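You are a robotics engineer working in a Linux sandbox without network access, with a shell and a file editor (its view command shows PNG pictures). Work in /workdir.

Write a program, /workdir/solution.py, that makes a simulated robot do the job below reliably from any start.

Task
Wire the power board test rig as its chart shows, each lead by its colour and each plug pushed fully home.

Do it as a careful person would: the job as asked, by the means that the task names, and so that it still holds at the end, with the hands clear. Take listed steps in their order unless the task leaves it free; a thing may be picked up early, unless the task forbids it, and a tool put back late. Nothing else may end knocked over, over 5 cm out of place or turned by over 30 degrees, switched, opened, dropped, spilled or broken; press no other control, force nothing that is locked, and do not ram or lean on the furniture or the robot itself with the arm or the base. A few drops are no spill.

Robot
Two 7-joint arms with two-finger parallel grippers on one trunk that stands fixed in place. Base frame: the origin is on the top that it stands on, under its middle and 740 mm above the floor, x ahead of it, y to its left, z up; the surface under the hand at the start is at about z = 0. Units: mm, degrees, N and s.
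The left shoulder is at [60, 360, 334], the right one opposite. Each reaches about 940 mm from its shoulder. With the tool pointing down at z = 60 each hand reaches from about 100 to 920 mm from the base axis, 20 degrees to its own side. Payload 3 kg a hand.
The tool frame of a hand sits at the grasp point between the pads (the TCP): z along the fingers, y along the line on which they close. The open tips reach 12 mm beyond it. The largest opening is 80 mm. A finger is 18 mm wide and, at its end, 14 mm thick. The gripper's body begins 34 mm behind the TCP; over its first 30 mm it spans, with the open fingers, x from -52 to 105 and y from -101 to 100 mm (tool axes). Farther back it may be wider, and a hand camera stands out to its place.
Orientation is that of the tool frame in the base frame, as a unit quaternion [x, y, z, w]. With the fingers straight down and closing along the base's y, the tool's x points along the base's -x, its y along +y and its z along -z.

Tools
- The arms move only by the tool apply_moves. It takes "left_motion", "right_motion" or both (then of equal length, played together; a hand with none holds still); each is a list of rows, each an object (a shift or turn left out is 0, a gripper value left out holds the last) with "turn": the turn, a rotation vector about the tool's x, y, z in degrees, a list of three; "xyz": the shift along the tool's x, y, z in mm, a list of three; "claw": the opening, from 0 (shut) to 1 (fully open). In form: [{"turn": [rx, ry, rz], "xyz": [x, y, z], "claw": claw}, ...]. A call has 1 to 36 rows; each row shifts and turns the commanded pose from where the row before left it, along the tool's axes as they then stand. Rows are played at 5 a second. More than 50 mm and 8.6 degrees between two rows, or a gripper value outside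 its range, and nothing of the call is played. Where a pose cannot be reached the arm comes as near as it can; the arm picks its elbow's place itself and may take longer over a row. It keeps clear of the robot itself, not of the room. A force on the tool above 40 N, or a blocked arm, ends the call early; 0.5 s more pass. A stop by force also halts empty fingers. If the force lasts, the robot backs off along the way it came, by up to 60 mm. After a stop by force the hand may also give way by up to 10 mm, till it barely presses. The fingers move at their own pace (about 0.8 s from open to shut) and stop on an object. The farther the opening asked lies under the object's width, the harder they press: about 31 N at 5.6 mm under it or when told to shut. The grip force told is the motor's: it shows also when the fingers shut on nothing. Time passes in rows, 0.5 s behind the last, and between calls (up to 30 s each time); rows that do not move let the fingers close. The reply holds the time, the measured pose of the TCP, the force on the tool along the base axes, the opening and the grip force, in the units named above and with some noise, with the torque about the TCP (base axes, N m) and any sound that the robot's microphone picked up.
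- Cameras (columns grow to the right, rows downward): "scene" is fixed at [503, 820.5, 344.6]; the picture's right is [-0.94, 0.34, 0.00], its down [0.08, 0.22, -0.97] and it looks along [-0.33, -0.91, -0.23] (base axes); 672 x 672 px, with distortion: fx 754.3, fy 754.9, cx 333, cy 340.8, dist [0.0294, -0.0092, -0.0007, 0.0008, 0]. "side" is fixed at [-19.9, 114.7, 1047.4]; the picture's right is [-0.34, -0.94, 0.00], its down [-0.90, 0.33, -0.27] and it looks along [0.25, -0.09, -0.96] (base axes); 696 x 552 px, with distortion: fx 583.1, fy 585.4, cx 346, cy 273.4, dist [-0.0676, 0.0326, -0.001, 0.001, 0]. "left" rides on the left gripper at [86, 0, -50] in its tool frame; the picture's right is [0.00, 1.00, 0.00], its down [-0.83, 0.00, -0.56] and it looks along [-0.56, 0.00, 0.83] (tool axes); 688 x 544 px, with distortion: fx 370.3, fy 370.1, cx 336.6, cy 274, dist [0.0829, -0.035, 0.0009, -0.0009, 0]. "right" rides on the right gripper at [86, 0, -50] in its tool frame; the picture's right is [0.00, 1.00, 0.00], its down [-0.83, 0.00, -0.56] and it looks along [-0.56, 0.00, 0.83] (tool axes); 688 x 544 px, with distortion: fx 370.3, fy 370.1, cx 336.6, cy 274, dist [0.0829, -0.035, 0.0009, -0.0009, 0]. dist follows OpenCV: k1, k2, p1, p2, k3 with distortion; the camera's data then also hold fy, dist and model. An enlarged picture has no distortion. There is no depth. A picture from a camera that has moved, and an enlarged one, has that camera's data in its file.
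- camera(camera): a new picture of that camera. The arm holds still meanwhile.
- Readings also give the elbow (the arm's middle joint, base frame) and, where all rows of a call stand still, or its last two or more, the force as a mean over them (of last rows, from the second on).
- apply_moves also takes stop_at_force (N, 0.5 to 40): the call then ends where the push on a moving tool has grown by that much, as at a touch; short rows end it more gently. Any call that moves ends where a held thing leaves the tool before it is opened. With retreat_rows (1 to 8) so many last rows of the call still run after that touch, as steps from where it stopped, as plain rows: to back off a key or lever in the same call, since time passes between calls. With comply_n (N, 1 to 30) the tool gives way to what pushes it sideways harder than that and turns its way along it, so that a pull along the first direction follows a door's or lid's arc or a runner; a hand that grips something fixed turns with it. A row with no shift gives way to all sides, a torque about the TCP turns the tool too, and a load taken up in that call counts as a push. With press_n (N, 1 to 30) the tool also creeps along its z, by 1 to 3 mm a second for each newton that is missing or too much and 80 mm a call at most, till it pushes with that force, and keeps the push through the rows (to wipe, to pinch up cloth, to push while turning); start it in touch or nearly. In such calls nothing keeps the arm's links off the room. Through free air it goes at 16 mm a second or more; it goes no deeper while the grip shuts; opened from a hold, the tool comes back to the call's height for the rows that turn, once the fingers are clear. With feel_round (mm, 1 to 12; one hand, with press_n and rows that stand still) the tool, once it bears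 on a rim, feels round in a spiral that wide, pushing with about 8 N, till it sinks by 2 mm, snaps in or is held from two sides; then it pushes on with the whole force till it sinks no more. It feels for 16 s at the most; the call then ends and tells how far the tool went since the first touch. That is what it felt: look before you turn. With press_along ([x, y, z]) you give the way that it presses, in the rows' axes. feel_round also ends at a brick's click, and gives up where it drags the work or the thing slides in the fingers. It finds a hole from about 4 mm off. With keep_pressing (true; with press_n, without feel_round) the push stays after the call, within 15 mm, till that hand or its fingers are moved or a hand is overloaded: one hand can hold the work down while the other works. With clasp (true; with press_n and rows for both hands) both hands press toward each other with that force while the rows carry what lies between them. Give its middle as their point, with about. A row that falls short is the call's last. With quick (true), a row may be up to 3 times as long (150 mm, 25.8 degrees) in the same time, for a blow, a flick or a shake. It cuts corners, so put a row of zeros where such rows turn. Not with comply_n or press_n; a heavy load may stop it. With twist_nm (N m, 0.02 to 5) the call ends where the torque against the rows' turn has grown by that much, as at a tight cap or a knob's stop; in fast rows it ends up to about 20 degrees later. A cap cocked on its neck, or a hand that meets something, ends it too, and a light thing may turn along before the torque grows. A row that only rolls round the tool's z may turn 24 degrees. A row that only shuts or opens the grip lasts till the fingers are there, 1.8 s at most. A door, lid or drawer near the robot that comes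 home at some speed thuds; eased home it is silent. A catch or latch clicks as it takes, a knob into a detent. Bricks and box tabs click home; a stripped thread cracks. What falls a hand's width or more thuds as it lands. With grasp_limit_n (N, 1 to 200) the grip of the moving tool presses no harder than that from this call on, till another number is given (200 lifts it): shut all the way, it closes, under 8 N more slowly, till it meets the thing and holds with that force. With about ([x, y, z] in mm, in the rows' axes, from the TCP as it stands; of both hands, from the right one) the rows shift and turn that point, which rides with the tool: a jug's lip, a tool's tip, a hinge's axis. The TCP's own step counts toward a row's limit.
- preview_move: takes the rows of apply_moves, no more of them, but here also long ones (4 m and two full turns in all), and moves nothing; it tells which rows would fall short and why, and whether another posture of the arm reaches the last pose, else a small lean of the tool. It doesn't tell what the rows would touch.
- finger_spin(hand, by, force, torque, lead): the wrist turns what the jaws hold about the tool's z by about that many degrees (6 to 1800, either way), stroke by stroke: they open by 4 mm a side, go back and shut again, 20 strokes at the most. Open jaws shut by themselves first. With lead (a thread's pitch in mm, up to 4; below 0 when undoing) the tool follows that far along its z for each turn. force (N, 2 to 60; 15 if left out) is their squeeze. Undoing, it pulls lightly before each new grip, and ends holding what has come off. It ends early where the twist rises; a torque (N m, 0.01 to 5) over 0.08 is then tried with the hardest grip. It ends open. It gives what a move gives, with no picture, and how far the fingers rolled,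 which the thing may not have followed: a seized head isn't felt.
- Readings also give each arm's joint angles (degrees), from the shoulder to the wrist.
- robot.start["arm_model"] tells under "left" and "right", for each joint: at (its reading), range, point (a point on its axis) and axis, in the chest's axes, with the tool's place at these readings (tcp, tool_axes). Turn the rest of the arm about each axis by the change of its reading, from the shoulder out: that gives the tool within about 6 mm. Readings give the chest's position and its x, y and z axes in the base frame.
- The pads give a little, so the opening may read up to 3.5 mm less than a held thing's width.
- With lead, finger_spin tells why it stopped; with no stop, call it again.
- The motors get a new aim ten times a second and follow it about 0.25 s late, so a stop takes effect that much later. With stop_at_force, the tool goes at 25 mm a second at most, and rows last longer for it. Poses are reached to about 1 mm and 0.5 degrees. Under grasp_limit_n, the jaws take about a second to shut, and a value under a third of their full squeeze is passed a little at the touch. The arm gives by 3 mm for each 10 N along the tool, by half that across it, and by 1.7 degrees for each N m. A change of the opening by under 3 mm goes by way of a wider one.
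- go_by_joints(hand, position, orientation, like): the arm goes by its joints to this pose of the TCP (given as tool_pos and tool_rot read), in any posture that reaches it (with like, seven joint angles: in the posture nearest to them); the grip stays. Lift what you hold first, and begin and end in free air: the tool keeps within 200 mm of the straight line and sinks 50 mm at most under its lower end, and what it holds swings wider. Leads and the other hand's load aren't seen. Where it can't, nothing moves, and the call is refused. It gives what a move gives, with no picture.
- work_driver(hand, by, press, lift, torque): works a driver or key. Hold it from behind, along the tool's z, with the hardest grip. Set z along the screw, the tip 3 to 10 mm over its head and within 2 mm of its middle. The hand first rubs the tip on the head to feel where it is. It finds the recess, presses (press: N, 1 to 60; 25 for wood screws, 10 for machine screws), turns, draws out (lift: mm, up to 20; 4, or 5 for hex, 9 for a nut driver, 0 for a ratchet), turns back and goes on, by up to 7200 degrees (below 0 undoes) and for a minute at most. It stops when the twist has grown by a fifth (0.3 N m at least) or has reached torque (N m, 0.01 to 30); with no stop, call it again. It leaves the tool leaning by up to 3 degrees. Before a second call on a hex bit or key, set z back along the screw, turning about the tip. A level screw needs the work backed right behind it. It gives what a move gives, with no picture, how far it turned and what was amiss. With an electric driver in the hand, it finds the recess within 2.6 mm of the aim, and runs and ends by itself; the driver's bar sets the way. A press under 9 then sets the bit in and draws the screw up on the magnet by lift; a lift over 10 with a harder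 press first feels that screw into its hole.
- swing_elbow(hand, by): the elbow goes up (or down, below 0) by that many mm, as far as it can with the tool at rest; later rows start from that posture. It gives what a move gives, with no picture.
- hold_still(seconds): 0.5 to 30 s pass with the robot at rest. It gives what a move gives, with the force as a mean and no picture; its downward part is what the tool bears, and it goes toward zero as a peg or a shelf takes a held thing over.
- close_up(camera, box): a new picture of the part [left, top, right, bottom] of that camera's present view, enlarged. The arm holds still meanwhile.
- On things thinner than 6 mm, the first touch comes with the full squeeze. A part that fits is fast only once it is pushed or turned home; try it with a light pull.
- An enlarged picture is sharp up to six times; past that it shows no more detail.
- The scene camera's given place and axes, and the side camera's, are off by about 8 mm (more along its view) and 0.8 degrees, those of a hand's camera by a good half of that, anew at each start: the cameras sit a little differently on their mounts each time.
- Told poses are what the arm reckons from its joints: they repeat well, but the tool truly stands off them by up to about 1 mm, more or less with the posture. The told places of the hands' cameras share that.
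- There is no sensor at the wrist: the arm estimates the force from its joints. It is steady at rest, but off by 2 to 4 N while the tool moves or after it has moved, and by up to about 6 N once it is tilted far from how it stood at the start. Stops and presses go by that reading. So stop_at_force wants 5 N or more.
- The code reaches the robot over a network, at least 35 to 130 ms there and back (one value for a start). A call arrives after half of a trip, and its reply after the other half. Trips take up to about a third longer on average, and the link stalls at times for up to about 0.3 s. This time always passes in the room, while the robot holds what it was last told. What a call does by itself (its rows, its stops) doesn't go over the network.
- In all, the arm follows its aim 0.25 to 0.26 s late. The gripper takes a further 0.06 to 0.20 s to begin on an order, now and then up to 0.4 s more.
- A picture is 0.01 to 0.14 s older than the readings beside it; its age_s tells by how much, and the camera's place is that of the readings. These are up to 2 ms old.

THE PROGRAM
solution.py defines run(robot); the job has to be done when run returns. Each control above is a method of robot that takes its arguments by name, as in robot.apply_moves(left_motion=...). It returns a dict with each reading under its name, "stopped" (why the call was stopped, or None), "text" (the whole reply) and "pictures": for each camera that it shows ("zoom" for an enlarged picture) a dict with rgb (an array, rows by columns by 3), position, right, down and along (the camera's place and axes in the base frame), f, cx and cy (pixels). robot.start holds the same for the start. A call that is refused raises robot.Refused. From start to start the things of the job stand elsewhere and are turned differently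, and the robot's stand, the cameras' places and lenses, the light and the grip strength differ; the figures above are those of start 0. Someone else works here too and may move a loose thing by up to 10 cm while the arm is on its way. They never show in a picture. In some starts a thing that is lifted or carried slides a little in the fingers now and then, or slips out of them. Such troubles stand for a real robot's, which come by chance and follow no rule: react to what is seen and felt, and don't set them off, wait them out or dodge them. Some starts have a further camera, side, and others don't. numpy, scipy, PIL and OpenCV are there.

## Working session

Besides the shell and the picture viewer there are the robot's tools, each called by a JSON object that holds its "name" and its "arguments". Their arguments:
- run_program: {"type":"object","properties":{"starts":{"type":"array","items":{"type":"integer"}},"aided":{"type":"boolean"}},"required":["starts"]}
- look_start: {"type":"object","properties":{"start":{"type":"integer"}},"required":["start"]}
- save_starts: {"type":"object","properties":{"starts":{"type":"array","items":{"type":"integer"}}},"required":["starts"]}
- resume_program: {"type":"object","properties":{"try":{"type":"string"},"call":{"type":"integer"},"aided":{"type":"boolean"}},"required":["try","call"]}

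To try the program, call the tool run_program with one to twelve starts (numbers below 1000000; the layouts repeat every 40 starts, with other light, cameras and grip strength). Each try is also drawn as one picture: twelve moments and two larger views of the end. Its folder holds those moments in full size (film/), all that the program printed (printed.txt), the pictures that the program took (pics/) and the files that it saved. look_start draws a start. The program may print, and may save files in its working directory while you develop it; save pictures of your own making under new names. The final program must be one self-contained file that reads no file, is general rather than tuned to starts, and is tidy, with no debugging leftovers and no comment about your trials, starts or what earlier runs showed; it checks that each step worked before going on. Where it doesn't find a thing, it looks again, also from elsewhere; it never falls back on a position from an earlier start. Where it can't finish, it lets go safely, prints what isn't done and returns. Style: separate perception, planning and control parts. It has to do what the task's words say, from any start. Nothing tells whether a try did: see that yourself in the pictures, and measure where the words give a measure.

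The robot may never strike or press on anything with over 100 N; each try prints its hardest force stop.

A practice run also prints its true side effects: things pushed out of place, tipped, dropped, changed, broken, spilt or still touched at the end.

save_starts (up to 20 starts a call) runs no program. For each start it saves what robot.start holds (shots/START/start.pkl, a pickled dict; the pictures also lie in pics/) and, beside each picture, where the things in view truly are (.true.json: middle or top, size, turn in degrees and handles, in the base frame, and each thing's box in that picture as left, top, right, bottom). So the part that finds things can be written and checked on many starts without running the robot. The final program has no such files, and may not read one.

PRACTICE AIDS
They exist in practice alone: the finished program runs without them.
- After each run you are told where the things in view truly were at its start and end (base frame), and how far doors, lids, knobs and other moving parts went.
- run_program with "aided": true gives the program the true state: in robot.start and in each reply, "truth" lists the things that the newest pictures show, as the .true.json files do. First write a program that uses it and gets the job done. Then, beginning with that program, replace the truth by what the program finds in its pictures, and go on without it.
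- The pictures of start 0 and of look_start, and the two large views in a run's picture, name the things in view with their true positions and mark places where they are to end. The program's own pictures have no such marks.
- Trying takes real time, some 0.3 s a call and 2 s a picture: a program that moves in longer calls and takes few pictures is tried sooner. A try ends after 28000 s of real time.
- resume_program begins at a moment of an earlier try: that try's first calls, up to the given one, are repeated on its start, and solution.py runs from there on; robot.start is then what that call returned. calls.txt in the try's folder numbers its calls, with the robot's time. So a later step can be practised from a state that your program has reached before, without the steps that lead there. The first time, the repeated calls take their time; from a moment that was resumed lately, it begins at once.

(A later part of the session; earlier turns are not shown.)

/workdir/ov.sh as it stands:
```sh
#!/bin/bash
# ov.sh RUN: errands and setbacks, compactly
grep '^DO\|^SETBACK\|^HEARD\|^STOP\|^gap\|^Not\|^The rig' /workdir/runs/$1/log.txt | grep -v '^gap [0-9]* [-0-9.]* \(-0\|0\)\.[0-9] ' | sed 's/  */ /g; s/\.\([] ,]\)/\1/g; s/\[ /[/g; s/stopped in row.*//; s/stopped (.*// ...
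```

{"name": "run_program", "arguments": {"starts": [4,5,10,13,19,20,9,22,23,24,25,26], "aided": true}}

```text
start 4: the program ran to its end; ended at 2025 s after 1127 calls; force stops 0; side effects: none; picture: runs/039_start4/film.png
truly, at the start (base frame, mm): red test lead middle [69.0, -50.0, 2.0]; red banana plug middle [49.0, 100.0, 6.0], turned 3.0 degrees; red banana plug middle [90.0, -201.0, 6.0], turned 2.0 degrees; yellow test lead middle [133.0, 13.0, 2.0]; yellow banana plug middle [157.0, 163.0, 6.0], turned -14.0 degrees; yellow banana plug middle [109.0, -137.0, 6.0], turned -14.0 degrees; black test lead middle [211.0, -8.0, 3.0]; black banana plug middle [220.0, 194.0, 6.0], turned -20.0 degrees; black banana plug middle [238.0, -211.0, 6.0], turned 1.0 degrees; blue test lead middle [184.0, -166.0, 2.0]; blue banana plug middle [172.0, -15.0, 6.0], turned -1.0 degrees; blue banana plug middle [195.0, -318.0, 6.0], turned -1.0 degrees; green test lead middle [216.0, -92.0, 2.0]; green banana plug middle [241.0, 57.0, 6.0], turned -21.0 degrees; green banana plug middle [203.0, -244.0, 6.0], turned -11.0 degrees; wiring chart middle [551.0, -36.0, 133.0], turned -90.0 degrees
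truly, at the end (base frame, mm): red test lead middle [270.0, 118.0, 86.0]; red banana plug middle [308.0, 182.0, 49.0], turned -135.0 degrees; red banana plug middle [308.0, 60.0, 49.0], turned 0.0 degrees; yellow test lead middle [284.0, -28.0, 51.0]; yellow banana plug middle [308.0, 16.0, 49.0], turned 179.0 degrees; yellow banana plug middle [308.0, -55.0, 49.0], turned 1.0 degrees; black test lead middle [276.0, 12.0, 43.0]; black banana plug middle [308.0, 138.0, 50.0], turned -175.0 degrees; black banana plug middle [308.0, -93.0, 49.0], turned 40.0 degrees; blue test lead middle [260.0, -172.0, 74.0]; blue banana plug middle [308.0, -131.0, 50.0], turned 171.0 degrees; blue banana plug middle [308.0, -240.0, 50.0], turned -77.0 degrees; green test lead middle [301.0, -130.0, 34.0]; green banana plug middle [334.0, -163.0, 48.0], turned 47.0 degrees; green banana plug middle [273.0, 6.0, 6.0], turned 174.0 degrees

start 5: the program ran to its end; ended at 1176 s after 611 calls; force stops 0; side effects: none; picture: runs/039_start5/film.png
truly, at the start (base frame, mm): red test lead middle [140.0, 48.0, 2.0]; red banana plug middle [147.0, 200.0, 6.0], turned -8.0 degrees; red banana plug middle [133.0, -103.0, 6.0], turned -8.0 degrees; yellow test lead middle [190.0, 186.0, 2.0]; yellow banana plug middle [192.0, 338.0, 6.0], turned -5.0 degrees; yellow banana plug middle [189.0, 34.0, 6.0], turned -6.0 degrees; black test lead middle [246.0, 33.0, 2.0]; black banana plug middle [229.0, 239.0, 6.0], turned 2.0 degrees; black banana plug middle [264.0, -173.0, 6.0], turned 2.0 degrees; blue test lead middle [175.0, -123.0, 2.0]; blue banana plug middle [160.0, 28.0, 6.0], turned 1.0 degrees; blue banana plug middle [191.0, -275.0, 6.0], turned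 1.0 degrees; green test lead middle [207.0, 11.0, 2.0]; green banana plug middle [224.0, 162.0, 6.0], turned -11.0 degrees; green banana plug middle [191.0, -140.0, 6.0], turned -11.0 degrees; wiring chart middle [548.0, 84.0, 133.0], turned -91.0 degrees
truly, at the end (base frame, mm): red test lead middle [302.0, 191.0, 85.0]; red banana plug middle [308.0, 282.0, 49.0], turned -89.0 degrees; red banana plug middle [308.0, 160.0, 49.0], turned 9.0 degrees; yellow test lead middle [270.0, 85.0, 103.0]; yellow banana plug middle [308.0, 116.0, 49.0], turned 136.0 degrees; yellow banana plug middle [308.0, 45.0, 49.0], turned 0.0 degrees; black test lead middle [287.0, 118.0, 54.0]; black banana plug middle [308.0, 238.0, 49.0], turned 180.0 degrees; black banana plug middle [308.0, 7.0, 49.0], turned 43.0 degrees; blue test lead middle [270.0, -82.0, 84.0]; blue banana plug middle [308.0, -31.0, 49.0], turned 180.0 degrees; blue banana plug middle [308.0, -140.0, 49.0], turned 46.0 degrees; green test lead middle [310.0, -118.0, 92.0]; green banana plug middle [308.0, -69.0, 49.0], turned 180.0 degrees; green banana plug middle [308.0, -184.0, 49.0], turned -52.0 degrees

start 10: the program ran to its end; ended at 1775 s after 897 calls; force stops 1, the hardest at 40 N; side effects: none; picture: runs/039_start10/film.png
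truly, at the start (base frame, mm): red test lead middle [176.0, -60.0, 4.0]; red banana plug middle [181.0, 89.0, 6.0], turned 5.0 degrees; red banana plug middle [157.0, -210.0, 6.0], turned -12.0 degrees; yellow test lead middle [235.0, -50.0, 2.0]; yellow banana plug middle [229.0, 102.0, 6.0], turned -2.0 degrees; yellow banana plug middle [242.0, -202.0, 6.0], turned -3.0 degrees; black test lead middle [299.0, -86.0, 2.0]; black banana plug middle [296.0, 120.0, 6.0], turned -2.0 degrees; black banana plug middle [301.0, -293.0, 6.0], turned -2.0 degrees; blue test lead middle [180.0, -161.0, 2.0]; blue banana plug middle [147.0, -12.0, 6.0], turned 11.0 degrees; blue banana plug middle [205.0, -310.0, 6.0], turned 5.0 degrees; green test lead middle [259.0, -183.0, 2.0]; green banana plug middle [265.0, -31.0, 6.0], turned -7.0 degrees; green banana plug middle [254.0, -335.0, 6.0], turned -7.0 degrees; wiring chart middle [587.0, -121.0, 133.0], turned -92.0 degrees
truly, at the end (base frame, mm): red test lead middle [326.0, 63.0, 98.0]; red banana plug middle [358.0, 132.0, 49.0], turned 179.0 degrees; red banana plug middle [358.0, 10.0, 49.0], turned 46.0 degrees; yellow test lead middle [365.0, -54.0, 102.0]; yellow banana plug middle [358.0, -34.0, 49.0], turned 126.0 degrees; yellow banana plug middle [358.0, -105.0, 49.0], turned 1.0 degrees; black test lead middle [348.0, -42.0, 65.0]; black banana plug middle [358.0, 88.0, 49.0], turned -174.0 degrees; black banana plug middle [358.0, -143.0, 50.0], turned 13.0 degrees; blue test lead middle [329.0, -246.0, 75.0]; blue banana plug middle [358.0, -181.0, 49.0], turned -92.0 degrees; blue banana plug middle [358.0, -290.0, 49.0], turned 91.0 degrees; green test lead middle [385.0, -290.0, 119.0]; green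 banana plug middle [358.0, -334.0, 50.0], turned 124.0 degrees; green banana plug middle [358.0, -219.0, 50.0], turned 12.0 degrees

start 13: the program ran to its end; ended at 1360 s after 730 calls; force stops 0; side effects: none; picture: runs/039_start13/film.png
truly, at the start (base frame, mm): red test lead middle [165.0, 176.0, 3.0]; red banana plug middle [198.0, 324.0, 6.0], turned -16.0 degrees; red banana plug middle [114.0, 33.0, 6.0], turned -112.0 degrees; yellow test lead middle [142.0, 43.0, 2.0]; yellow banana plug middle [126.0, 194.0, 6.0], turned 1.0 degrees; yellow banana plug middle [158.0, -108.0, 6.0], turned 0.0 degrees; black test lead middle [304.0, 118.0, 2.0]; black banana plug middle [313.0, 325.0, 6.0], turned -5.0 degrees; black banana plug middle [296.0, -89.0, 6.0], turned -5.0 degrees; blue test lead middle [198.0, -37.0, 2.0]; blue banana plug middle [220.0, 114.0, 6.0], turned -13.0 degrees; blue banana plug middle [176.0, -187.0, 6.0], turned -13.0 degrees; green test lead middle [253.0, -109.0, 2.0]; green banana plug middle [278.0, 41.0, 6.0], turned -15.0 degrees; green banana plug middle [227.0, -259.0, 6.0], turned -15.0 degrees; wiring chart middle [586.0, 65.0, 133.0], turned -87.0 degrees
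truly, at the end (base frame, mm): red test lead middle [387.0, 221.0, 87.0]; red banana plug middle [358.0, 282.0, 49.0], turned 91.0 degrees; red banana plug middle [358.0, 160.0, 49.0], turned 46.0 degrees; yellow test lead middle [321.0, 87.0, 96.0]; yellow banana plug middle [358.0, 116.0, 49.0], turned 132.0 degrees; yellow banana plug middle [358.0, 45.0, 49.0], turned 1.0 degrees; black test lead middle [324.0, 124.0, 137.0]; black banana plug middle [358.0, 238.0, 49.0], turned -180.0 degrees; black banana plug middle [358.0, 7.0, 49.0], turned 0.0 degrees; blue test lead middle [331.0, -68.0, 83.0]; blue banana plug middle [358.0, -31.0, 49.0], turned -180.0 degrees; blue banana plug middle [358.0, -140.0, 50.0], turned -9.0 degrees; green test lead middle [340.0, -146.0, 79.0]; green banana plug middle [358.0, -69.0, 50.0], turned 161.0 degrees; green banana plug middle [358.0, -184.0, 49.0], turned -6.0 degrees

start 19: the program ran to its end; ended at 2244 s after 1067 calls; force stops 0; side effects: none; picture: runs/039_start19/film.png
truly, at the start (base frame, mm): red test lead middle [73.0, -4.0, 2.0]; red banana plug middle [88.0, 147.0, 6.0], turned -11.0 degrees; red banana plug middle [59.0, -156.0, 6.0], turned -11.0 degrees; yellow test lead middle [206.0, 67.0, 2.0]; yellow banana plug middle [218.0, 219.0, 6.0], turned -9.0 degrees; yellow banana plug middle [195.0, -84.0, 6.0], turned -9.0 degrees; black test lead middle [255.0, -10.0, 2.0]; black banana plug middle [256.0, 196.0, 6.0], turned -3.0 degrees; black banana plug middle [253.0, -217.0, 6.0], turned -3.0 degrees; blue test lead middle [169.0, -179.0, 2.0]; blue banana plug middle [140.0, -29.0, 6.0], turned 6.0 degrees; blue banana plug middle [199.0, -328.0, 6.0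], turned 6.0 degrees; green test lead middle [177.0, -25.0, 2.0]; green banana plug middle [170.0, 127.0, 6.0], turned -2.0 degrees; green banana plug middle [185.0, -177.0, 6.0], turned -2.0 degrees; wiring chart middle [541.0, 0.0, 133.0], turned -90.0 degrees
truly, at the end (base frame, mm): red test lead middle [285.0, 164.0, 126.0]; red banana plug middle [308.0, 232.0, 49.0], turned 179.0 degrees; red banana plug middle [308.0, 110.0, 49.0], turned 1.0 degrees; yellow test lead middle [331.0, 39.0, 75.0]; yellow banana plug middle [308.0, 66.0, 49.0], turned -179.0 degrees; yellow banana plug middle [308.0, -5.0, 49.0], turned 180.0 degrees; black test lead middle [297.0, 69.0, 69.0]; black banana plug middle [308.0, 188.0, 49.0], turned -180.0 degrees; black banana plug middle [308.0, -43.0, 49.0], turned 1.0 degrees; blue test lead middle [283.0, -135.0, 126.0]; blue banana plug middle [308.0, -81.0, 49.0], turned 180.0 degrees; blue banana plug middle [308.0, -190.0, 49.0], turned 0.0 degrees; green test lead middle [322.0, -153.0, 82.0]; green banana plug middle [308.0, -119.0, 49.0], turned 178.0 degrees; green banana plug middle [308.0, -234.0, 49.0], turned -95.0 degrees

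start 20: the program ran to its end; ended at 1828 s after 906 calls; force stops 3, the hardest at 40 N; side effects: none; picture: runs/039_start20/film.png
truly, at the start (base frame, mm): red test lead middle [119.0, 54.0, 2.0]; red banana plug middle [101.0, 205.0, 6.0], turned 2.0 degrees; red banana plug middle [138.0, -97.0, 6.0], turned 2.0 degrees; yellow test lead middle [226.0, -12.0, 2.0]; yellow banana plug middle [270.0, 134.0, 6.0], turned -22.0 degrees; yellow banana plug middle [182.0, -157.0, 6.0], turned -21.0 degrees; black test lead middle [309.0, 19.0, 2.0]; black banana plug middle [309.0, 225.0, 6.0], turned -3.0 degrees; black banana plug middle [309.0, -188.0, 6.0], turned -2.0 degrees; blue test lead middle [265.0, -209.0, 2.0]; blue banana plug middle [225.0, -63.0, 6.0], turned 7.0 degrees; blue banana plug middle [322.0, -350.0, 6.0], turned 19.0 degrees; green test lead middle [277.0, -113.0, 2.0]; green banana plug middle [280.0, 39.0, 6.0], turned -5.0 degrees; green banana plug middle [274.0, -265.0, 6.0], turned -157.0 degrees; wiring chart middle [603.0, 41.0, 133.0], turned -90.0 degrees
truly, at the end (base frame, mm): red test lead middle [365.0, 176.0, 80.0]; red banana plug middle [358.0, 232.0, 50.0], turned -153.0 degrees; red banana plug middle [358.0, 110.0, 49.0], turned 37.0 degrees; yellow test lead middle [321.0, 39.0, 81.0]; yellow banana plug middle [358.0, 66.0, 49.0], turned -180.0 degrees; yellow banana plug middle [358.0, -5.0, 49.0], turned 1.0 degrees; black test lead middle [316.0, 63.0, 88.0]; black banana plug middle [358.0, -43.0, 49.0], turned -180.0 degrees; black banana plug middle [358.0, 188.0, 49.0], turned -45.0 degrees; blue test lead middle [372.0, -141.0, 127.0]; blue banana plug middle [358.0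, -81.0, 49.0], turned -135.0 degrees; blue banana plug middle [358.0, -190.0, 49.0], turned 1.0 degrees; green test lead middle [388.0, -179.0, 98.0]; green banana plug middle [358.0, -119.0, 49.0], turned -180.0 degrees; green banana plug middle [358.0, -234.0, 49.0], turned -44.0 degrees

start 9: the program ran to its end; ended at 1223 s after 627 calls; force stops 0; side effects: none; picture: runs/039_start9/film.png
truly, at the start (base frame, mm): red test lead middle [106.0, -23.0, 2.0]; red banana plug middle [115.0, 129.0, 6.0], turned -8.0 degrees; red banana plug middle [98.0, -175.0, 6.0], turned -7.0 degrees; yellow test lead middle [246.0, 142.0, 2.0]; yellow banana plug middle [239.0, 294.0, 6.0], turned -2.0 degrees; yellow banana plug middle [258.0, -10.0, 6.0], turned 2.0 degrees; black test lead middle [309.0, -23.0, 2.0]; black banana plug middle [304.0, 184.0, 6.0], turned -1.0 degrees; black banana plug middle [314.0, -230.0, 6.0], turned -1.0 degrees; blue test lead middle [168.0, -129.0, 3.0]; blue banana plug middle [102.0, 7.0, 10.0], turned 175.0 degrees; blue banana plug middle [231.0, -268.0, 6.0], turned 20.0 degrees; green test lead middle [237.0, 3.0, 2.0]; green banana plug middle [199.0, 151.0, 6.0], turned 9.0 degrees; green banana plug middle [274.0, -144.0, 6.0], turned 9.0 degrees; wiring chart middle [591.0, 0.0, 133.0], turned -90.0 degrees
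truly, at the end (base frame, mm): red test lead middle [325.0, 165.0, 115.0]; red banana plug middle [358.0, 232.0, 49.0], turned 180.0 degrees; red banana plug middle [358.0, 110.0, 49.0], turned 47.0 degrees; yellow test lead middle [359.0, 63.0, 92.0]; yellow banana plug middle [358.0, 66.0, 50.0], turned -177.0 degrees; yellow banana plug middle [358.0, -5.0, 49.0], turned -90.0 degrees; black test lead middle [379.0, 55.0, 77.0]; black banana plug middle [358.0, 188.0, 50.0], turned -89.0 degrees; black banana plug middle [358.0, -43.0, 49.0], turned -91.0 degrees; blue test lead middle [333.0, -130.0, 123.0]; blue banana plug middle [358.0, -81.0, 49.0], turned 135.0 degrees; blue banana plug middle [358.0, -190.0, 50.0], turned 0.0 degrees; green test lead middle [368.0, -171.0, 97.0]; green banana plug middle [358.0, -119.0, 49.0], turned 134.0 degrees; green banana plug middle [358.0, -234.0, 49.0], turned -4.0 degrees

start 22: the program ran to its end; ended at 1086 s after 548 calls; force stops 0; side effects: none; picture: runs/039_start22/film.png
truly, at the start (base frame, mm): red test lead middle [125.0, -4.0, 4.0]; red banana plug middle [77.0, 140.0, 6.0], turned 9.0 degrees; red banana plug middle [180.0, -145.0, 9.0], turned -21.0 degrees; yellow test lead middle [175.0, 12.0, 2.0]; yellow banana plug middle [213.0, 159.0, 6.0], turned -21.0 degrees; yellow banana plug middle [118.0, -127.0, 6.0], turned -36.0 degrees; black test lead middle [295.0, 54.0, 2.0]; black banana plug middle [294.0, 261.0, 6.0], turned -2.0 degrees; black banana plug middle [296.0, -153.0, 6.0], turned -2.0 degrees; blue test lead middle [186.0, -66.0, 2.0]; blue banana plug middle [209.0, 85.0, 6.0], turned -14.0 degrees; blue banana plug middle [163.0, -216.0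, 6.0], turned -15.0 degrees; green test lead middle [280.0, -126.0, 2.0]; green banana plug middle [279.0, 26.0, 6.0], turned -5.0 degrees; green banana plug middle [280.0, -278.0, 6.0], turned -5.0 degrees; wiring chart middle [600.0, -11.0, 133.0], turned -91.0 degrees
truly, at the end (base frame, mm): red test lead middle [331.0, 165.0, 84.0]; red banana plug middle [358.0, 232.0, 49.0], turned -180.0 degrees; red banana plug middle [358.0, 110.0, 49.0], turned 45.0 degrees; yellow test lead middle [322.0, 37.0, 110.0]; yellow banana plug middle [358.0, 66.0, 49.0], turned 134.0 degrees; yellow banana plug middle [358.0, -5.0, 49.0], turned 1.0 degrees; black test lead middle [366.0, 57.0, 69.0]; black banana plug middle [358.0, 188.0, 49.0], turned -180.0 degrees; black banana plug middle [358.0, -43.0, 49.0], turned 45.0 degrees; blue test lead middle [359.0, -119.0, 119.0]; blue banana plug middle [358.0, -81.0, 49.0], turned 134.0 degrees; blue banana plug middle [358.0, -190.0, 49.0], turned 0.0 degrees; green test lead middle [379.0, -158.0, 101.0]; green banana plug middle [358.0, -119.0, 49.0], turned 134.0 degrees; green banana plug middle [358.0, -234.0, 49.0], turned 0.0 degrees

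start 23: the program ran to its end; ended at 1033 s after 544 calls; force stops 0; side effects: none; picture: runs/039_start23/film.png
truly, at the start (base frame, mm): red test lead middle [143.0, -36.0, 2.0]; red banana plug middle [194.0, 107.0, 6.0], turned -25.0 degrees; red banana plug middle [93.0, -179.0, 6.0], turned -25.0 degrees; yellow test lead middle [227.0, 76.0, 2.0]; yellow banana plug middle [204.0, 226.0, 6.0], turned 4.0 degrees; yellow banana plug middle [251.0, -74.0, 6.0], turned 4.0 degrees; black test lead middle [292.0, -110.0, 2.0]; black banana plug middle [271.0, 95.0, 6.0], turned 6.0 degrees; black banana plug middle [312.0, -316.0, 6.0], turned 3.0 degrees; blue test lead middle [182.0, -107.0, 2.0]; blue banana plug middle [198.0, 44.0, 6.0], turned -11.0 degrees; blue banana plug middle [167.0, -258.0, 6.0], turned -11.0 degrees; green test lead middle [261.0, -130.0, 2.0]; green banana plug middle [259.0, 21.0, 6.0], turned 2.0 degrees; green banana plug middle [246.0, -281.0, 6.0], turned -11.0 degrees; wiring chart middle [585.0, -159.0, 133.0], turned -93.0 degrees
truly, at the end (base frame, mm): red test lead middle [326.0, 115.0, 117.0]; red banana plug middle [358.0, 182.0, 49.0], turned -179.0 degrees; red banana plug middle [358.0, 60.0, 50.0], turned 44.0 degrees; yellow test lead middle [380.0, -2.0, 106.0]; yellow banana plug middle [358.0, 16.0, 49.0], turned 134.0 degrees; yellow banana plug middle [358.0, -55.0, 49.0], turned 0.0 degrees; black test lead middle [382.0, 21.0, 89.0]; black banana plug middle [358.0, 138.0, 49.0], turned -175.0 degrees; black banana plug middle [358.0, -93.0, 49.0], turned 42.0 degrees; blue test lead middle [331.0, -175.0, 119.0]; blue banana plug middle [358.0, -131.0, 49.0],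 turned 134.0 degrees; blue banana plug middle [358.0, -240.0, 49.0], turned 0.0 degrees; green test lead middle [381.0, -216.0, 104.0]; green banana plug middle [358.0, -169.0, 49.0], turned 180.0 degrees; green banana plug middle [358.0, -284.0, 50.0], turned -90.0 degrees

start 24: the program ran to its end; ended at 1682 s after 799 calls; force stops 1, the hardest at 60 N; side effects: none; picture: runs/039_start24/film.png
truly, at the start (base frame, mm): red test lead middle [142.0, 101.0, 2.0]; red banana plug middle [146.0, 253.0, 6.0], turned -7.0 degrees; red banana plug middle [138.0, -51.0, 6.0], turned -7.0 degrees; yellow test lead middle [256.0, 81.0, 2.0]; yellow banana plug middle [263.0, 233.0, 6.0], turned -8.0 degrees; yellow banana plug middle [250.0, -71.0, 6.0], turned -7.0 degrees; black test lead middle [293.0, 106.0, 2.0]; black banana plug middle [290.0, 313.0, 6.0], turned -2.0 degrees; black banana plug middle [295.0, -101.0, 6.0], turned -2.0 degrees; blue test lead middle [202.0, 36.0, 2.0]; blue banana plug middle [190.0, 188.0, 6.0], turned 0.0 degrees; blue banana plug middle [214.0, -115.0, 6.0], turned -1.0 degrees; green test lead middle [255.0, -40.0, 2.0]; green banana plug middle [266.0, 111.0, 6.0], turned -9.0 degrees; green banana plug middle [243.0, -192.0, 6.0], turned -9.0 degrees; wiring chart middle [591.0, 50.0, 133.0], turned -90.0 degrees
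truly, at the end (base frame, mm): red test lead middle [338.0, 212.0, 125.0]; red banana plug middle [358.0, 282.0, 49.0], turned -90.0 degrees; red banana plug middle [358.0, 160.0, 49.0], turned -45.0 degrees; yellow test lead middle [366.0, 42.0, 75.0]; yellow banana plug middle [358.0, 116.0, 49.0], turned -179.0 degrees; yellow banana plug middle [358.0, 45.0, 49.0], turned 180.0 degrees; black test lead middle [403.0, 128.0, 97.0]; black banana plug middle [358.0, 238.0, 49.0], turned -180.0 degrees; black banana plug middle [358.0, 7.0, 49.0], turned 0.0 degrees; blue test lead middle [369.0, -85.0, 78.0]; blue banana plug middle [358.0, -31.0, 50.0], turned 137.0 degrees; blue banana plug middle [358.0, -140.0, 49.0], turned 1.0 degrees; green test lead middle [346.0, -127.0, 85.0]; green banana plug middle [358.0, -69.0, 49.0], turned 90.0 degrees; green banana plug middle [358.0, -184.0, 49.0], turned -180.0 degrees

start 25: the program ran to its end; ended at 1201 s after 611 calls; force stops 0; side effects: none; picture: runs/039_start25/film.png
truly, at the start (base frame, mm): red test lead middle [120.0, 77.0, 2.0]; red banana plug middle [153.0, 225.0, 6.0], turned -18.0 degrees; red banana plug middle [86.0, -72.0, 6.0], turned -18.0 degrees; yellow test lead middle [226.0, 101.0, 2.0]; yellow banana plug middle [211.0, 253.0, 6.0], turned 1.0 degrees; yellow banana plug middle [242.0, -50.0, 6.0], turned 1.0 degrees; black test lead middle [280.0, 39.0, 2.0]; black banana plug middle [249.0, 244.0, 6.0], turned 8.0 degrees; black banana plug middle [310.0, -166.0, 6.0], turned 6.0 degrees; blue test lead middle [195.0, -32.0, 2.0]; blue banana plug middle [146.0, 112.0, 6.0], turned 13.0 degrees; blue banana plug middle [259.0, -169.0, 6.0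], turned 24.0 degrees; green test lead middle [246.0, -99.0, 2.0]; green banana plug middle [255.0, 52.0, 6.0], turned -3.0 degrees; green banana plug middle [222.0, -249.0, 6.0], turned -15.0 degrees; wiring chart middle [595.0, 14.0, 133.0], turned -90.0 degrees
truly, at the end (base frame, mm): red test lead middle [337.0, 171.0, 126.0]; red banana plug middle [358.0, 232.0, 49.0], turned -89.0 degrees; red banana plug middle [358.0, 110.0, 49.0], turned -45.0 degrees; yellow test lead middle [321.0, 25.0, 89.0]; yellow banana plug middle [358.0, 66.0, 49.0], turned 180.0 degrees; yellow banana plug middle [358.0, -5.0, 49.0], turned -44.0 degrees; black test lead middle [406.0, 68.0, 101.0]; black banana plug middle [358.0, 188.0, 49.0], turned -180.0 degrees; black banana plug middle [358.0, -43.0, 49.0], turned 44.0 degrees; blue test lead middle [389.0, -133.0, 104.0]; blue banana plug middle [358.0, -81.0, 49.0], turned -180.0 degrees; blue banana plug middle [358.0, -190.0, 49.0], turned -89.0 degrees; green test lead middle [338.0, -163.0, 121.0]; green banana plug middle [358.0, -119.0, 49.0], turned 180.0 degrees; green banana plug middle [358.0, -234.0, 49.0], turned -45.0 degrees

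start 26: the program ran to its end; ended at 1538 s after 806 calls; force stops 0; side effects: none; picture: runs/039_start26/film.png
truly, at the start (base frame, mm): red test lead middle [133.0, 57.0, 2.0]; red banana plug middle [124.0, 209.0, 6.0], turned -2.0 degrees; red banana plug middle [143.0, -94.0, 6.0], turned -2.0 degrees; yellow test lead middle [211.0, 21.0, 2.0]; yellow banana plug middle [235.0, 171.0, 6.0], turned -14.0 degrees; yellow banana plug middle [188.0, -129.0, 6.0], turned -14.0 degrees; black test lead middle [293.0, 54.0, 2.0]; black banana plug middle [289.0, 261.0, 6.0], turned -1.0 degrees; black banana plug middle [297.0, -153.0, 6.0], turned -1.0 degrees; blue test lead middle [169.0, -60.0, 2.0]; blue banana plug middle [152.0, 91.0, 6.0], turned 2.0 degrees; blue banana plug middle [187.0, -211.0, 6.0], turned 2.0 degrees; green test lead middle [245.0, -147.0, 2.0]; green banana plug middle [277.0, 2.0, 6.0], turned -17.0 degrees; green banana plug middle [213.0, -296.0, 6.0], turned -17.0 degrees; wiring chart middle [586.0, -14.0, 133.0], turned -92.0 degrees
truly, at the end (base frame, mm): red test lead middle [328.0, 163.0, 119.0]; red banana plug middle [358.0, 232.0, 49.0], turned 180.0 degrees; red banana plug middle [358.0, 110.0, 49.0], turned 45.0 degrees; yellow test lead middle [340.0, -2.0, 92.0]; yellow banana plug middle [358.0, 66.0, 49.0], turned -178.0 degrees; yellow banana plug middle [358.0, -5.0, 49.0], turned 49.0 degrees; black test lead middle [358.0, 65.0, 83.0]; black banana plug middle [358.0, 188.0, 49.0], turned -179.0 degrees; black banana plug middle [358.0, -43.0, 49.0], turned -2.0 degrees; blue test lead middle [354.0, -144.0, 80.0]; blue banana plug middle [358.0, -81.0, 49.0], turned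 92.0 degrees; blue banana plug middle [358.0, -190.0, 49.0], turned -44.0 degrees; green test lead middle [365.0, -177.0, 88.0]; green banana plug middle [358.0, -119.0, 49.0], turned -180.0 degrees; green banana plug middle [358.0, -234.0, 49.0], turned -2.0 degrees
```

```bash
cd /workdir; ./ov.sh 039_start4 130; cat runs/039_start4/printed.txt | tail -3
```

```text
43 black plug right 0.96 [225 202] s 1 at [217 180 13 -110 0] to [238 138 71 -180 -10]
84 black plug left 0.96 [241 -204] s 5 at [245 -181 13 80 0] to [238 -93 71 180 -10]
125 green plug left 0.88 [241 67] s 7 at [237 45 13 -100 0] to [238 -169 71 -180 -10]
  ! 143 plug_in>carry the left hand was 
159 blue drag left 0.38 [196 -327] at [179 -175 12 100 0] to [204 -32 18 100 0]
181 yellow drag left 0.80 [106 -147] at [114 -100 12 270 0] to [165 -119 18 270 0]
207 yellow plug right 0.68 [145 160] s 3 at [145 138 13 -90 0] to [238 16 71 -180 -10]
248 green rake left 0.35 [246 68] at [264 55 13 180 0] to [241 55 13 180 0]
270 green drag right 0.49 [228 69] at [224 53 14 45 -15] to [169 148 20 45 -15]
296 yellow plug left 0.49 [175 -164] s 4 at [179 -141 13 80 0] to [238 -55 71 180 -10]
  ! 306 plug_in>pick_up>take_hold the fingers came down on something
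316 green plug right 0.50 [174 167] s 7 at [167 147 15 -110 -10] to [240 -169 72 -180 -20]
  ! 347 look_from>travel_to the left arm has no safe posture at [156 -150 259 180 10]
358 yellow drag left 0.39 [160 -178] at [169 -167 12 50 0] to [209 -98 18 50 0]
  ! 368 drag>take_hold the fingers came down on something
378 blue plug right 0.90 [160 129] s 6 at [156 108 15 -100 -10] to [240 -131 72 -180 -20]
421 yellow plug left 0.71 [164 -179] s 4 at [179 -162 13 50 0] to [238 -55 71 180 -10]
466 blue plug left 0.69 [201 -219] s 8 at [205 -196 13 80 0] to [238 -240 71 180 -10]
507 red drag right 0.33 [46 109] at [50 97 14 65 15] to [186 146 20 65 15]
535 red plug left 0.39 [82 -143] s 2 at [90 -123 15 70 -10] to [240 60 72 180 -20]
583 red plug right 0.94 [201 202] s 0 at [197 180 13 -100 0] to [238 182 71 -180 -10]
644 green unplug left -0.10 [308 -169] s 7 at [308 -169 70 180 -6] to [179 -90 50 180 -6]
HEARD 649 pop
gap 713 -169.0 None 0.96 []
744 green rake left -0.58 [270 1] at [275 -13 15 180 10] to [230 -13 15 180 10]
  ! 752 rake>roomy_grasp the left hand has too little room there
782 green rake right -1.14 [270 -1] at [275 -15 15 180 10] to [230 -15 15 180 10]
  ! 794 rake the fingers came down on something
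  ! 805 look_from>travel_to>travel>call>call go_by_joints was refused: it found no way there; nothing moved
820 green rake left -1.25 [270 5] at [275 -9 15 180 10] to [230 -9 15 180 10]
863 green rake right -0.83 [258 9] at [270 -5 16 180 20] to [247 -5 16 180 20]
  ! 888 look_from>travel_to>travel>call>call go_by_joints was refused: it found no way there; nothing moved
  ! 903 choose no loose plug can be got at
  ! 903 look_from>travel_to the right arm has no safe posture at [158 150 259 180 10]
  ! 903 look_from>travel_to the right arm has no safe posture at [186 220 276 180 3]
  ! 907 look_from>travel_to the right arm has no safe posture at [158 138 259 180 10]
  ! 907 look_from>travel_to the right arm has no safe posture at [186 208 276 180 3]
gap 941 -169.0 None 0.77 []
gap 945 -169.0 9.0 0.81 []
  ! 945 look_from>travel_to the left arm has no safe posture at [184 -220 275 180 3]
gap 949 -169.0 None 0.90 []
  ! 981 choose no loose plug can be got at
  ! 981 look_from>travel_to the right arm has no safe posture at [158 150 259 180 10]
  ! 981 look_from>travel_to the right arm has no safe posture at [186 220 276 180 3]
  ! 989 look_from>travel_to the right arm has no safe posture at [158 138 259 180 10]
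  ! 989 look_from>travel_to the right arm has no safe posture at [186 208 276 180 3]
gap 1024 -169.0 None 0.78 []
gap 1028 -169.0 8.8 0.83 []
  ! 1028 look_from>travel_to the left arm has no safe posture at [184 -220 275 180 3]
gap 1032 -169.0 None 0.89 []
  ! 1043 look_from>travel_to the left arm has no safe posture at [219 -307 293 160 -30]
  ! 1059 choose no loose plug can be got at
  ! 1059 look_from>travel_to the right arm has no safe posture at [158 150 259 180 10]
  ! 1059 look_from>travel_to the right arm has no safe posture at [186 220 276 180 3]
  ! 1063 look_from>travel_to the right arm has no safe posture at [158 138 259 180 10]
  ! 1063 look_from>travel_to the right arm has no safe posture at [186 208 276 180 3]
gap 1098 -169.0 None 0.77 []
gap 1102 -169.0 8.8 0.86 []
  ! 1112 push_again>push_home>make_sure_of_hold the fingers stand 0.0 mm apart, which is not what they should hold
gap 1118 -169.0 None 0.76 []
gap 1122 -169.0 8.8 0.84 []
  ! 1122 look_from>travel_to the left arm has no safe posture at [184 -220 275 180 3]
gap 1126 -169.0 None 0.90 []
Not done: the green plug of socket 8 from the left is not in; the green plug of socket 10 from the left is not in.
```

```bash
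cd /workdir && for s in 10 20 24; do echo == $s; ./ov.sh 039_start$s 130 | grep -v "look_from>travel_to the"; done
```

```text
== 10
43 black plug left 0.72 [301 -304] s 5 at [301 -281 13 90 0] to [288 -143 71 180 -10]
85 black plug right 0.97 [303 147] s 1 at [299 125 13 -100 0] to [288 88 71 -180 -10]
126 green plug right 0.73 [265 -22] s 7 at [265 -43 15 -90 -10] to [290 -219 72 -180 -20]
  ! 146 plug_in>carry the right hand was 
156 green drag left 0.64 [258 -344] at [255 -280 12 90 0] to [295 -211 18 90 0]
179 green plug right 0.75 [262 47] s 7 at [266 27 15 -80 -10] to [290 -219 72 -180 -20]
  ! 199 plug_in>carry the right hand was 
209 green drag left 0.87 [268 48] at [268 34 12 90 0] to [262 4 18 90 0]
231 green plug left 0.70 [259 19] s 7 at [259 -2 15 -90 -10] to [290 -219 72 -180 -20]
  ! 240 plug_in>pick_up>roomy_grasp the left hand has too little room there
250 green rake left 0.74 [311 -295] at [327 -282 13 180 0] to [296 -282 13 180 0]
273 green plug left 0.48 [280 -301] s 7 at [280 -279 13 90 0] to [288 -219 71 180 -10]
315 green plug left 0.87 [262 -2] s 9 at [270 -23 13 -70 0] to [288 -334 71 180 -10]
360 yellow plug left 0.95 [240 -210] s 4 at [240 -188 13 90 0] to [288 -105 71 180 -10]
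401 yellow plug right 0.95 [239 102] s 3 at [250 82 13 -60 0] to [288 -34 71 -180 -10]
443 red plug right 0.86 [179 101] s 0 at [182 80 15 -80 -10] to [290 133 72 -180 -20]
484 red plug left 0.84 [187 -38] s 2 at [201 -21 13 50 0] to [288 10 71 180 -10]
527 blue drag left 0.58 [208 -320] at [194 -209 14 90 15] to [219 -67 20 90 15]
549 blue drag left 0.66 [99 105] at [154 64 12 355 0] to [229 91 18 355 0]
STOP 562 
  ! 562 drag>take_hold>make_sure_of_hold the fingers stand 25.5 mm apart, which is not what they should hold
574 blue drag left 0.61 [88 73] at [111 69 15 170 -45] to [191 69 21 170 -45]
596 blue plug right 0.88 [167 80] s 6 at [187 73 15 -20 -10] to [290 -181 72 -180 -20]
639 blue drag left 0.74 [130 -238] at [196 -232 14 0 15] to [210 -154 20 0 15]
HEARD 654 thud
686 blue unplug left -0.10 [358 -181] s 6 at [358 -181 70 180 -6] to [229 90 50 180 -6]
HEARD 692 pop
gap 722 -143.0 1.0 1.00 [50.0]
gap 726 -182.0 None 0.98 []
741 blue plug left 0.70 [246 60] s 6 at [235 79 13 120 0] to [288 -181 71 180 -10]
785 blue rake right 0.37 [275 -59] at [293 -73 13 180 0] to [242 -73 13 180 0]
807 blue plug left 0.92 [226 -65] s 8 at [230 -87 13 -80 0] to [288 -290 71 180 -10]
The rig is wired as its chart shows.
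== 20
43 black rake right 0.83 [310 232] at [328 218 13 180 0] to [300 218 13 180 0]
66 green plug right 0.94 [280 50] s 7 at [280 28 13 -90 0] to [288 -119 71 -180 -10]
109 green rake left 0.51 [285 -273] at [303 -262 13 180 0] to [275 -262 13 180 0]
131 green plug left 0.64 [255 -279] s 9 at [255 -256 13 90 0] to [288 -234 71 180 -10]
173 blue plug left 0.76 [317 -351] s 8 at [303 -334 13 130 0] to [288 -190 71 180 -10]
219 blue plug right 0.77 [234 -34] s 6 at [238 -56 13 -80 0] to [288 -81 71 -180 -10]
261 yellow plug left 0.92 [174 -168] s 4 at [181 -147 13 70 0] to [288 -5 71 180 -10]
302 yellow plug right 0.89 [288 162] s 3 at [276 142 13 -120 0] to [288 66 71 -180 -10]
343 red plug right 0.89 [100 212] s 0 at [104 189 15 -80 10] to [290 232 79 -180 -10]
385 red plug left 0.95 [195 61] s 2 at [210 78 13 50 0] to [288 110 71 180 -10]
  ! 388 plug_in>pick_up>look_closely>travel>call>call go_by_joints was refused: it found no way there; nothing moved
396 red drag left 1.00 [195 61] at [204 72 12 -130 0] to [227 52 18 -130 0]
  ! 405 drag>roomy_grasp the left hand has too little room there
415 red drag right 0.94 [195 60] at [228 105 12 60 0] to [250 86 18 60 0]
441 red plug left 0.84 [216 38] s 2 at [228 58 13 60 0] to [288 110 71 180 -10]
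484 black drag right 0.73 [279 234] at [290 176 12 100 0] to [248 141 18 100 0]
  ! 498 drag the right hand was 
538 black plug right 0.16 [246 205] s 1 at [250 183 13 -80 0] to [288 188 71 -180 -10]
gap 577 188.0 3.4 0.88 [53.0]
gap 592 188.0 None 0.49 []
gap 596 188.0 None 0.85 []
HEARD 598 thud
603 black drag left 0.92 [306 11] at [268 54 12 170 0] to [216 35 18 170 0]
STOP 614 
624 black drag left 0.92 [300 6] at [242 -25 12 30 0] to [228 -51 18 30 0]
647 black drag left 0.95 [295 -13] at [248 24 12 0 0] to [219 13 18 0 0]
671 black drag left 0.80 [303 110] at [239 6 12 320 0] to [187 -13 18 320 0]
  ! 684 drag>take_hold>make_sure_of_hold the fingers stand 9.9 mm apart, which is not what they should hold
STOP 685 
695 black drag left 0.79 [304 112] at [225 12 12 0 0] to [183 -23 18 0 0]
719 black drag left 0.62 [305 112] at [200 -22 12 330 0] to [160 -92 18 330 0]
744 black drag left 0.41 [304 110] at [265 -10 12 250 0] to [192 -136 18 250 0]
771 black plug right 0.71 [240 -15] s 1 at [232 -36 13 -110 0] to [288 188 71 -180 -10]
812 black plug left 0.93 [138 -3] s 5 at [159 -15 15 -30 10] to [290 -43 79 180 -10]
The rig is wired as its chart shows.
== 24
44 yellow plug right 0.90 [262 240] s 3 at [262 218 13 -90 0] to [288 116 71 -180 -10]
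85 yellow plug left 0.86 [247 -85] s 4 at [255 -64 13 70 0] to [288 45 71 180 -10]
STOP 105 
  ! 113 plug_in>find_hole the pin did not find the hole
123 yellow plug left 0.91 [254 -23] s 4 at [258 -45 13 -80 0] to [288 45 71 180 -10]
167 green drag right 0.56 [296 -27] at [242 124 12 120 0] to [132 124 18 120 0]
195 green drag left 0.74 [93 145] at [206 88 12 170 0] to [286 88 18 170 0]
219 green drag right 0.77 [314 -19] at [248 88 12 160 0] to [186 139 18 160 0]
241 green drag right 0.80 [91 126] at [154 114 12 170 0] to [234 114 18 170 0]
263 green drag right 0.71 [311 -21] at [261 102 12 180 0] to [158 140 18 180 0]
284 black plug left 0.96 [295 -108] s 5 at [295 -85 13 90 0] to [288 7 71 180 -10]
326 black plug right 0.97 [298 327] s 1 at [294 305 13 -100 0] to [288 238 71 -180 -10]
368 green drag right 0.59 [49 119] at [146 132 14 180 -15] to [256 132 20 180 -15]
389 blue plug left 0.76 [210 -91] s 8 at [195 -74 13 130 0] to [288 -140 71 180 -10]
430 blue plug right 0.62 [167 -3] s 6 at [184 -17 13 -40 0] to [288 -31 71 -180 -10]
473 green rake left 0.72 [269 38] at [298 50 15 180 10] to [255 50 15 180 10]
495 green plug right 0.85 [156 116] s 7 at [177 124 13 20 0] to [288 -69 71 -180 -10]
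540 green drag left 0.63 [256 12] at [261 4 15 300 -30] to [232 -6 21 300 -30]
565 green drag left 0.57 [230 -2] at [240 -11 12 140 0] to [212 -0 18 140 0]
586 green plug left 0.66 [203 7] s 9 at [223 -4 13 -30 0] to [288 -183 71 180 -10]
649 red drag right 0.09 [82 230] at [60 169 14 285 15] to [196 120 20 285 15]
675 red plug left 0.77 [131 -124] s 2 at [135 -103 15 80 -10] to [289 160 72 180 -20]
718 red plug right 0.93 [154 273] s 0 at [170 254 15 -50 10] to [289 282 79 -180 -10]
The rig is wired as its chart shows.
```

```bash
cd /workdir && python3 sv.py 039_start4 125 159 316 358 644 744 2>&1 | cut -c1-200
```

```text
118 green (241,67,80 comfort 1.00 hind 0.01) (199,-253,-100 comfort 0.39 hind 0.46) tether inf
    P plug left m 0.88/0.69 plug [241.  67.] s 7 at [ 237.   45.   13. -100.    0.] to [ 238. -169.   71. -180.  -10.]
    N plug left m 0.88/0.69 plug [241.  67.] s 7 at [ 237.   45.   13. -100.    0.] to [ 238. -169.   71. -180.  -10.]
151 blue (168,-7,100 comfort 0.13 hind 0.01) (196,-327,-80 comfort -0.24 hind 0.01) tether inf
    P None
    N drag left m 0.38/0.38 plug [ 196. -327.] s None at [ 179. -175.   12.  280.    0.] to [204. -32.  18. 280.   0.]
308 yellow (173,-167,-100 comfort 1.00 hind 0.86) tether 232
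    P None
    N plug right m 0.50/0.27 plug [174. 167.] s 7 at [ 167.  147.   15. -110.  -10.] to [ 240. -169.   72. -180.  -20.]
351 yellow (160,-177,-130 comfort 1.00 hind 1.28) tether 232
    P plug left m -0.33/0.74 plug [ 160. -178.] s 4 at [ 175. -161.   13.   50.    0.] to [238. -55.  71. 180. -10.]
    N drag left m 0.39/0.39 plug [ 160. -178.] s None at [ 169. -167.   12.   50.    0.] to [209. -98.  18.  50.   0.]
617 green (275,12,80 comfort -0.60 hind 1.58) tether 228
    P None
    N unplug left m -0.10/0.00 plug [ 308. -169.] s 7 at [ 308. -169.   70.  180.   -6.] to [179. -90.  50. 180.  -6.]
717 green (270,1,90 comfort 0.00 hind 1.55) (273,-61,-90 comfort 0.00 hind 1.99) tether inf
    P None
    N rake left m -0.58/-0.58 plug [270.   1.] s None at [275. -13.  15. 180.  10.] to [230. -13.  15. 180.  10.]
```

View /workdir/v/a.png

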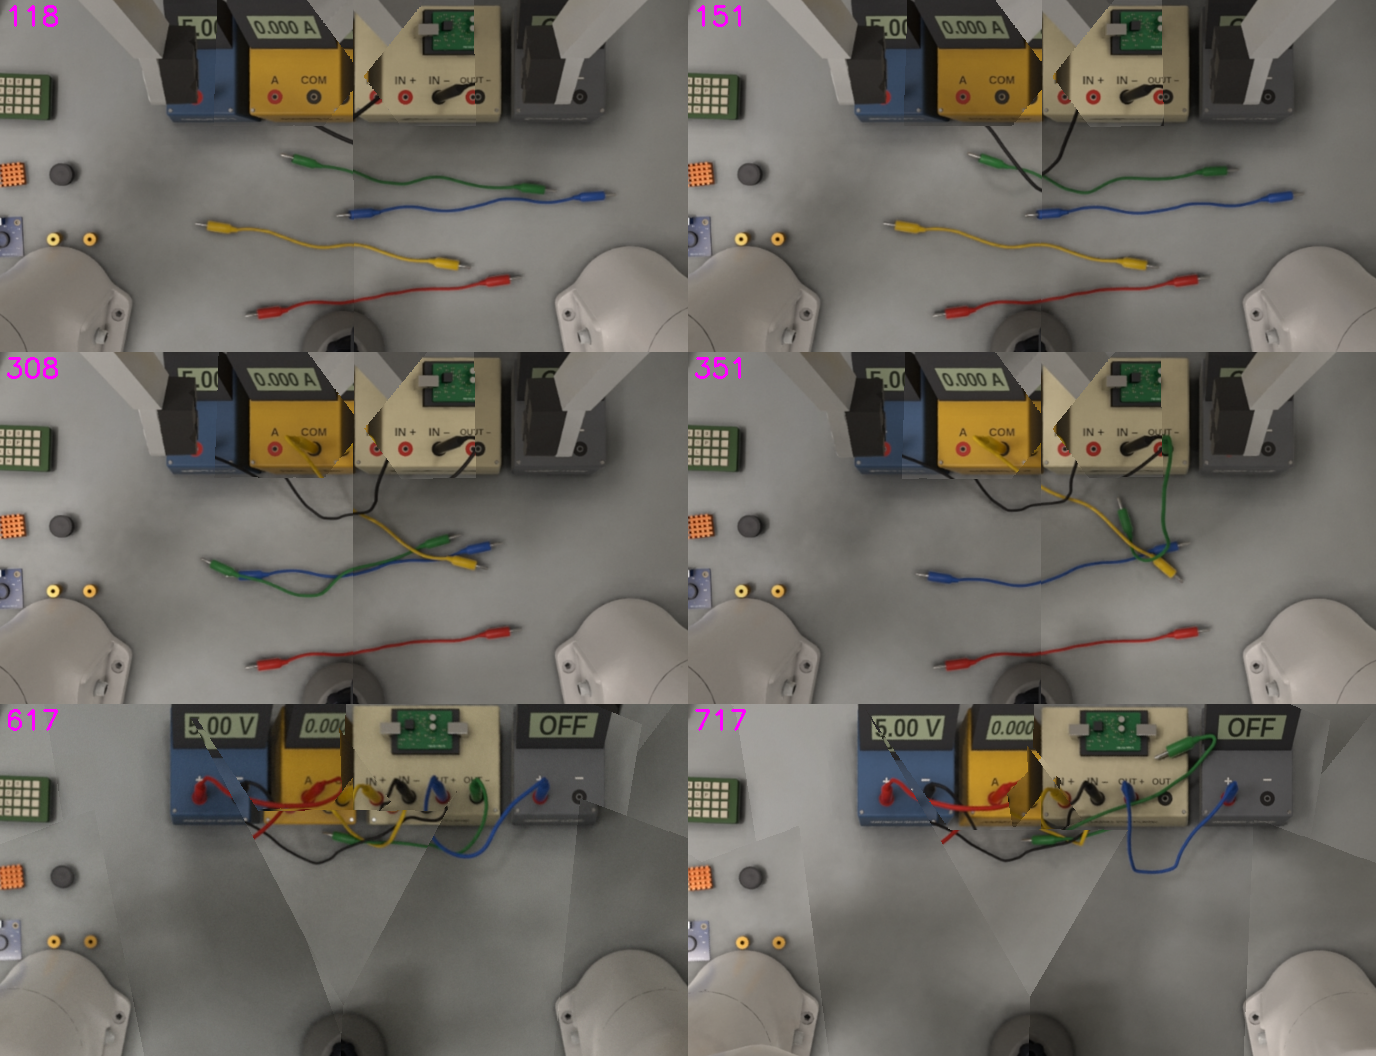

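```bash
cd /workdir && cat runs/039_*/log.txt | grep '^SETBACK' | cut -d' ' -f3- | sed 's/the \(left\|right\)//; s/at \[.*//; s/[0-9.]\+//g; s/stopped.*/stopped/' | sort | uniq -c | sort -rn; for s in 5 13 19 9 22 23 25 26; do echo == $s $(grep -c '^DO' runs/039_start$s/log.txt); ./ov.sh 039_start$s 110 | grep -v "look_from>travel_to" | grep -B1 '^  !\|^HEARD\|^STOP\|^gap' | grep -v '^--'; done
```

```text
     24 look_from>travel_to  arm has no safe posture 
      5 plug_in>carry there is no way to the socket from here
      4 drag>take_hold>make_sure_of_hold the fingers stand  mm apart, which is not what they should hold
      3 plug_in>carry  hand was stopped
      3 choose no loose plug can be got at
      2 plug_in>pick_up>take_hold the fingers came down on something
      2 look_from>travel_to>travel>call>call go_by_joints was refused: it found no way there; nothing moved
      2 drag  hand was stopped
      1 rake>roomy_grasp  hand has too little room there
      1 rake the fingers came down on something
      1 push_again>push_home>make_sure_of_hold the fingers stand  mm apart, which is not what they should hold
      1 plug_in>stand_upright>touch_wall the pin did not meet the instrument's front
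      1 plug_in>pick_up>roomy_grasp  hand has too little room there
      1 plug_in>pick_up>look_closely>travel>call>call go_by_joints was refused: it found no way there; nothing moved
      1 plug_in>find_hole the pin did not find the hole
      1 plug_in>find_hole  hand was stopped
      1 drag>take_hold the fingers came down on something
      1 drag>roomy_grasp  hand has too little room there
      1 drag>find_hold>look_closely  hand fell short of its aim
      1 drag>find_hold the yellow lead is not where it was seen
== 5 14
== 13 15
169 blue plug left 0.89 [192 -199] s 8 at [206 -182 13 50 0] to [288 -140 71 180 -10]
  ! 195 plug_in>find_hole the left hand was 
593 black plug right 0.96 [265 284] s 1 at [257 263 13 -110 0] to [288 238 71 -180 -10]
gap 667 -183.0 1.4 0.82 [51.0]
gap 671 -183.0 1.2 0.97 [51.0]
== 19 31
147 yellow drag right 0.68 [218 228] at [215 145 12 260 0] to [201 66 18 260 0]
  ! 156 drag>find_hold the yellow lead is not where it was seen
190 yellow plug right 0.66 [202 151] s 3 at [202 129 13 -90 0] to [238 66 71 -180 -10]
gap 224 66.0 3.0 0.88 [52.0]
gap 244 66.0 4.2 0.87 [53.0]
357 green drag left 0.58 [194 -240] at [180 -180 12 90 0] to [232 -161 18 90 0]
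  ! 368 drag>take_hold>make_sure_of_hold the fingers stand 0.0 mm apart, which is not what they should hold
377 red drag left 0.63 [55 -167] at [61 -122 12 270 0] to [171 -122 18 270 0]
  ! 385 drag>find_hold>look_closely the left hand fell short of its aim
570 red plug left 0.95 [170 41] s 2 at [181 60 13 60 0] to [238 110 71 180 -10]
  ! 586 plug_in>carry there is no way to the socket from here
619 red plug left 0.88 [171 56] s 2 at [179 77 13 70 0] to [238 110 71 180 -10]
  ! 633 plug_in>carry there is no way to the socket from here
666 red plug left 0.96 [195 68] s 2 at [195 90 13 90 0] to [238 110 71 180 -10]
  ! 682 plug_in>carry there is no way to the socket from here
810 red plug left 0.97 [230 71] s 2 at [219 90 13 120 0] to [238 110 71 180 -10]
  ! 826 plug_in>carry there is no way to the socket from here
== 9 15
524 red plug left 0.91 [177 76] s 2 at [191 93 13 50 0] to [286 110 71 180 -10]
  ! 540 plug_in>carry there is no way to the socket from here
== 22 12
126 green drag left 0.61 [279 36] at [276 -86 12 90 0] to [173 -124 18 90 0]
  ! 140 drag the left hand was 
== 23 12
== 25 14
== 26 17
314 blue plug left 0.80 [189 -219] s 8 at [185 -195 15 100 10] to [289 -191 79 180 -10]
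gap 360 -190.0 1.6 0.92 [51.0]
387 blue drag left 0.81 [288 -170] at [299 -166 14 -160 15] to [215 -95 20 -160 15]
  ! 399 drag>take_hold>make_sure_of_hold the fingers stand 0.0 mm apart, which is not what they should hold
512 blue unplug left -0.10 [357 -191] s 8 at [357 -191 70 180 -6] to [228 90 50 180 -6]
HEARD 518 pop
gap 562 -190.0 None 0.93 []
574 blue plug left 0.71 [237 95] s 6 at [217 102 15 160 -10] to [289 -81 72 180 -20]
  ! 599 plug_in>stand_upright>touch_wall the pin did not meet the instrument's front
610 blue plug left 0.73 [255 71] s 8 at [234 79 13 160 0] to [287 -191 71 180 -10]
  ! 620 plug_in>pick_up>take_hold the fingers came down on something
```

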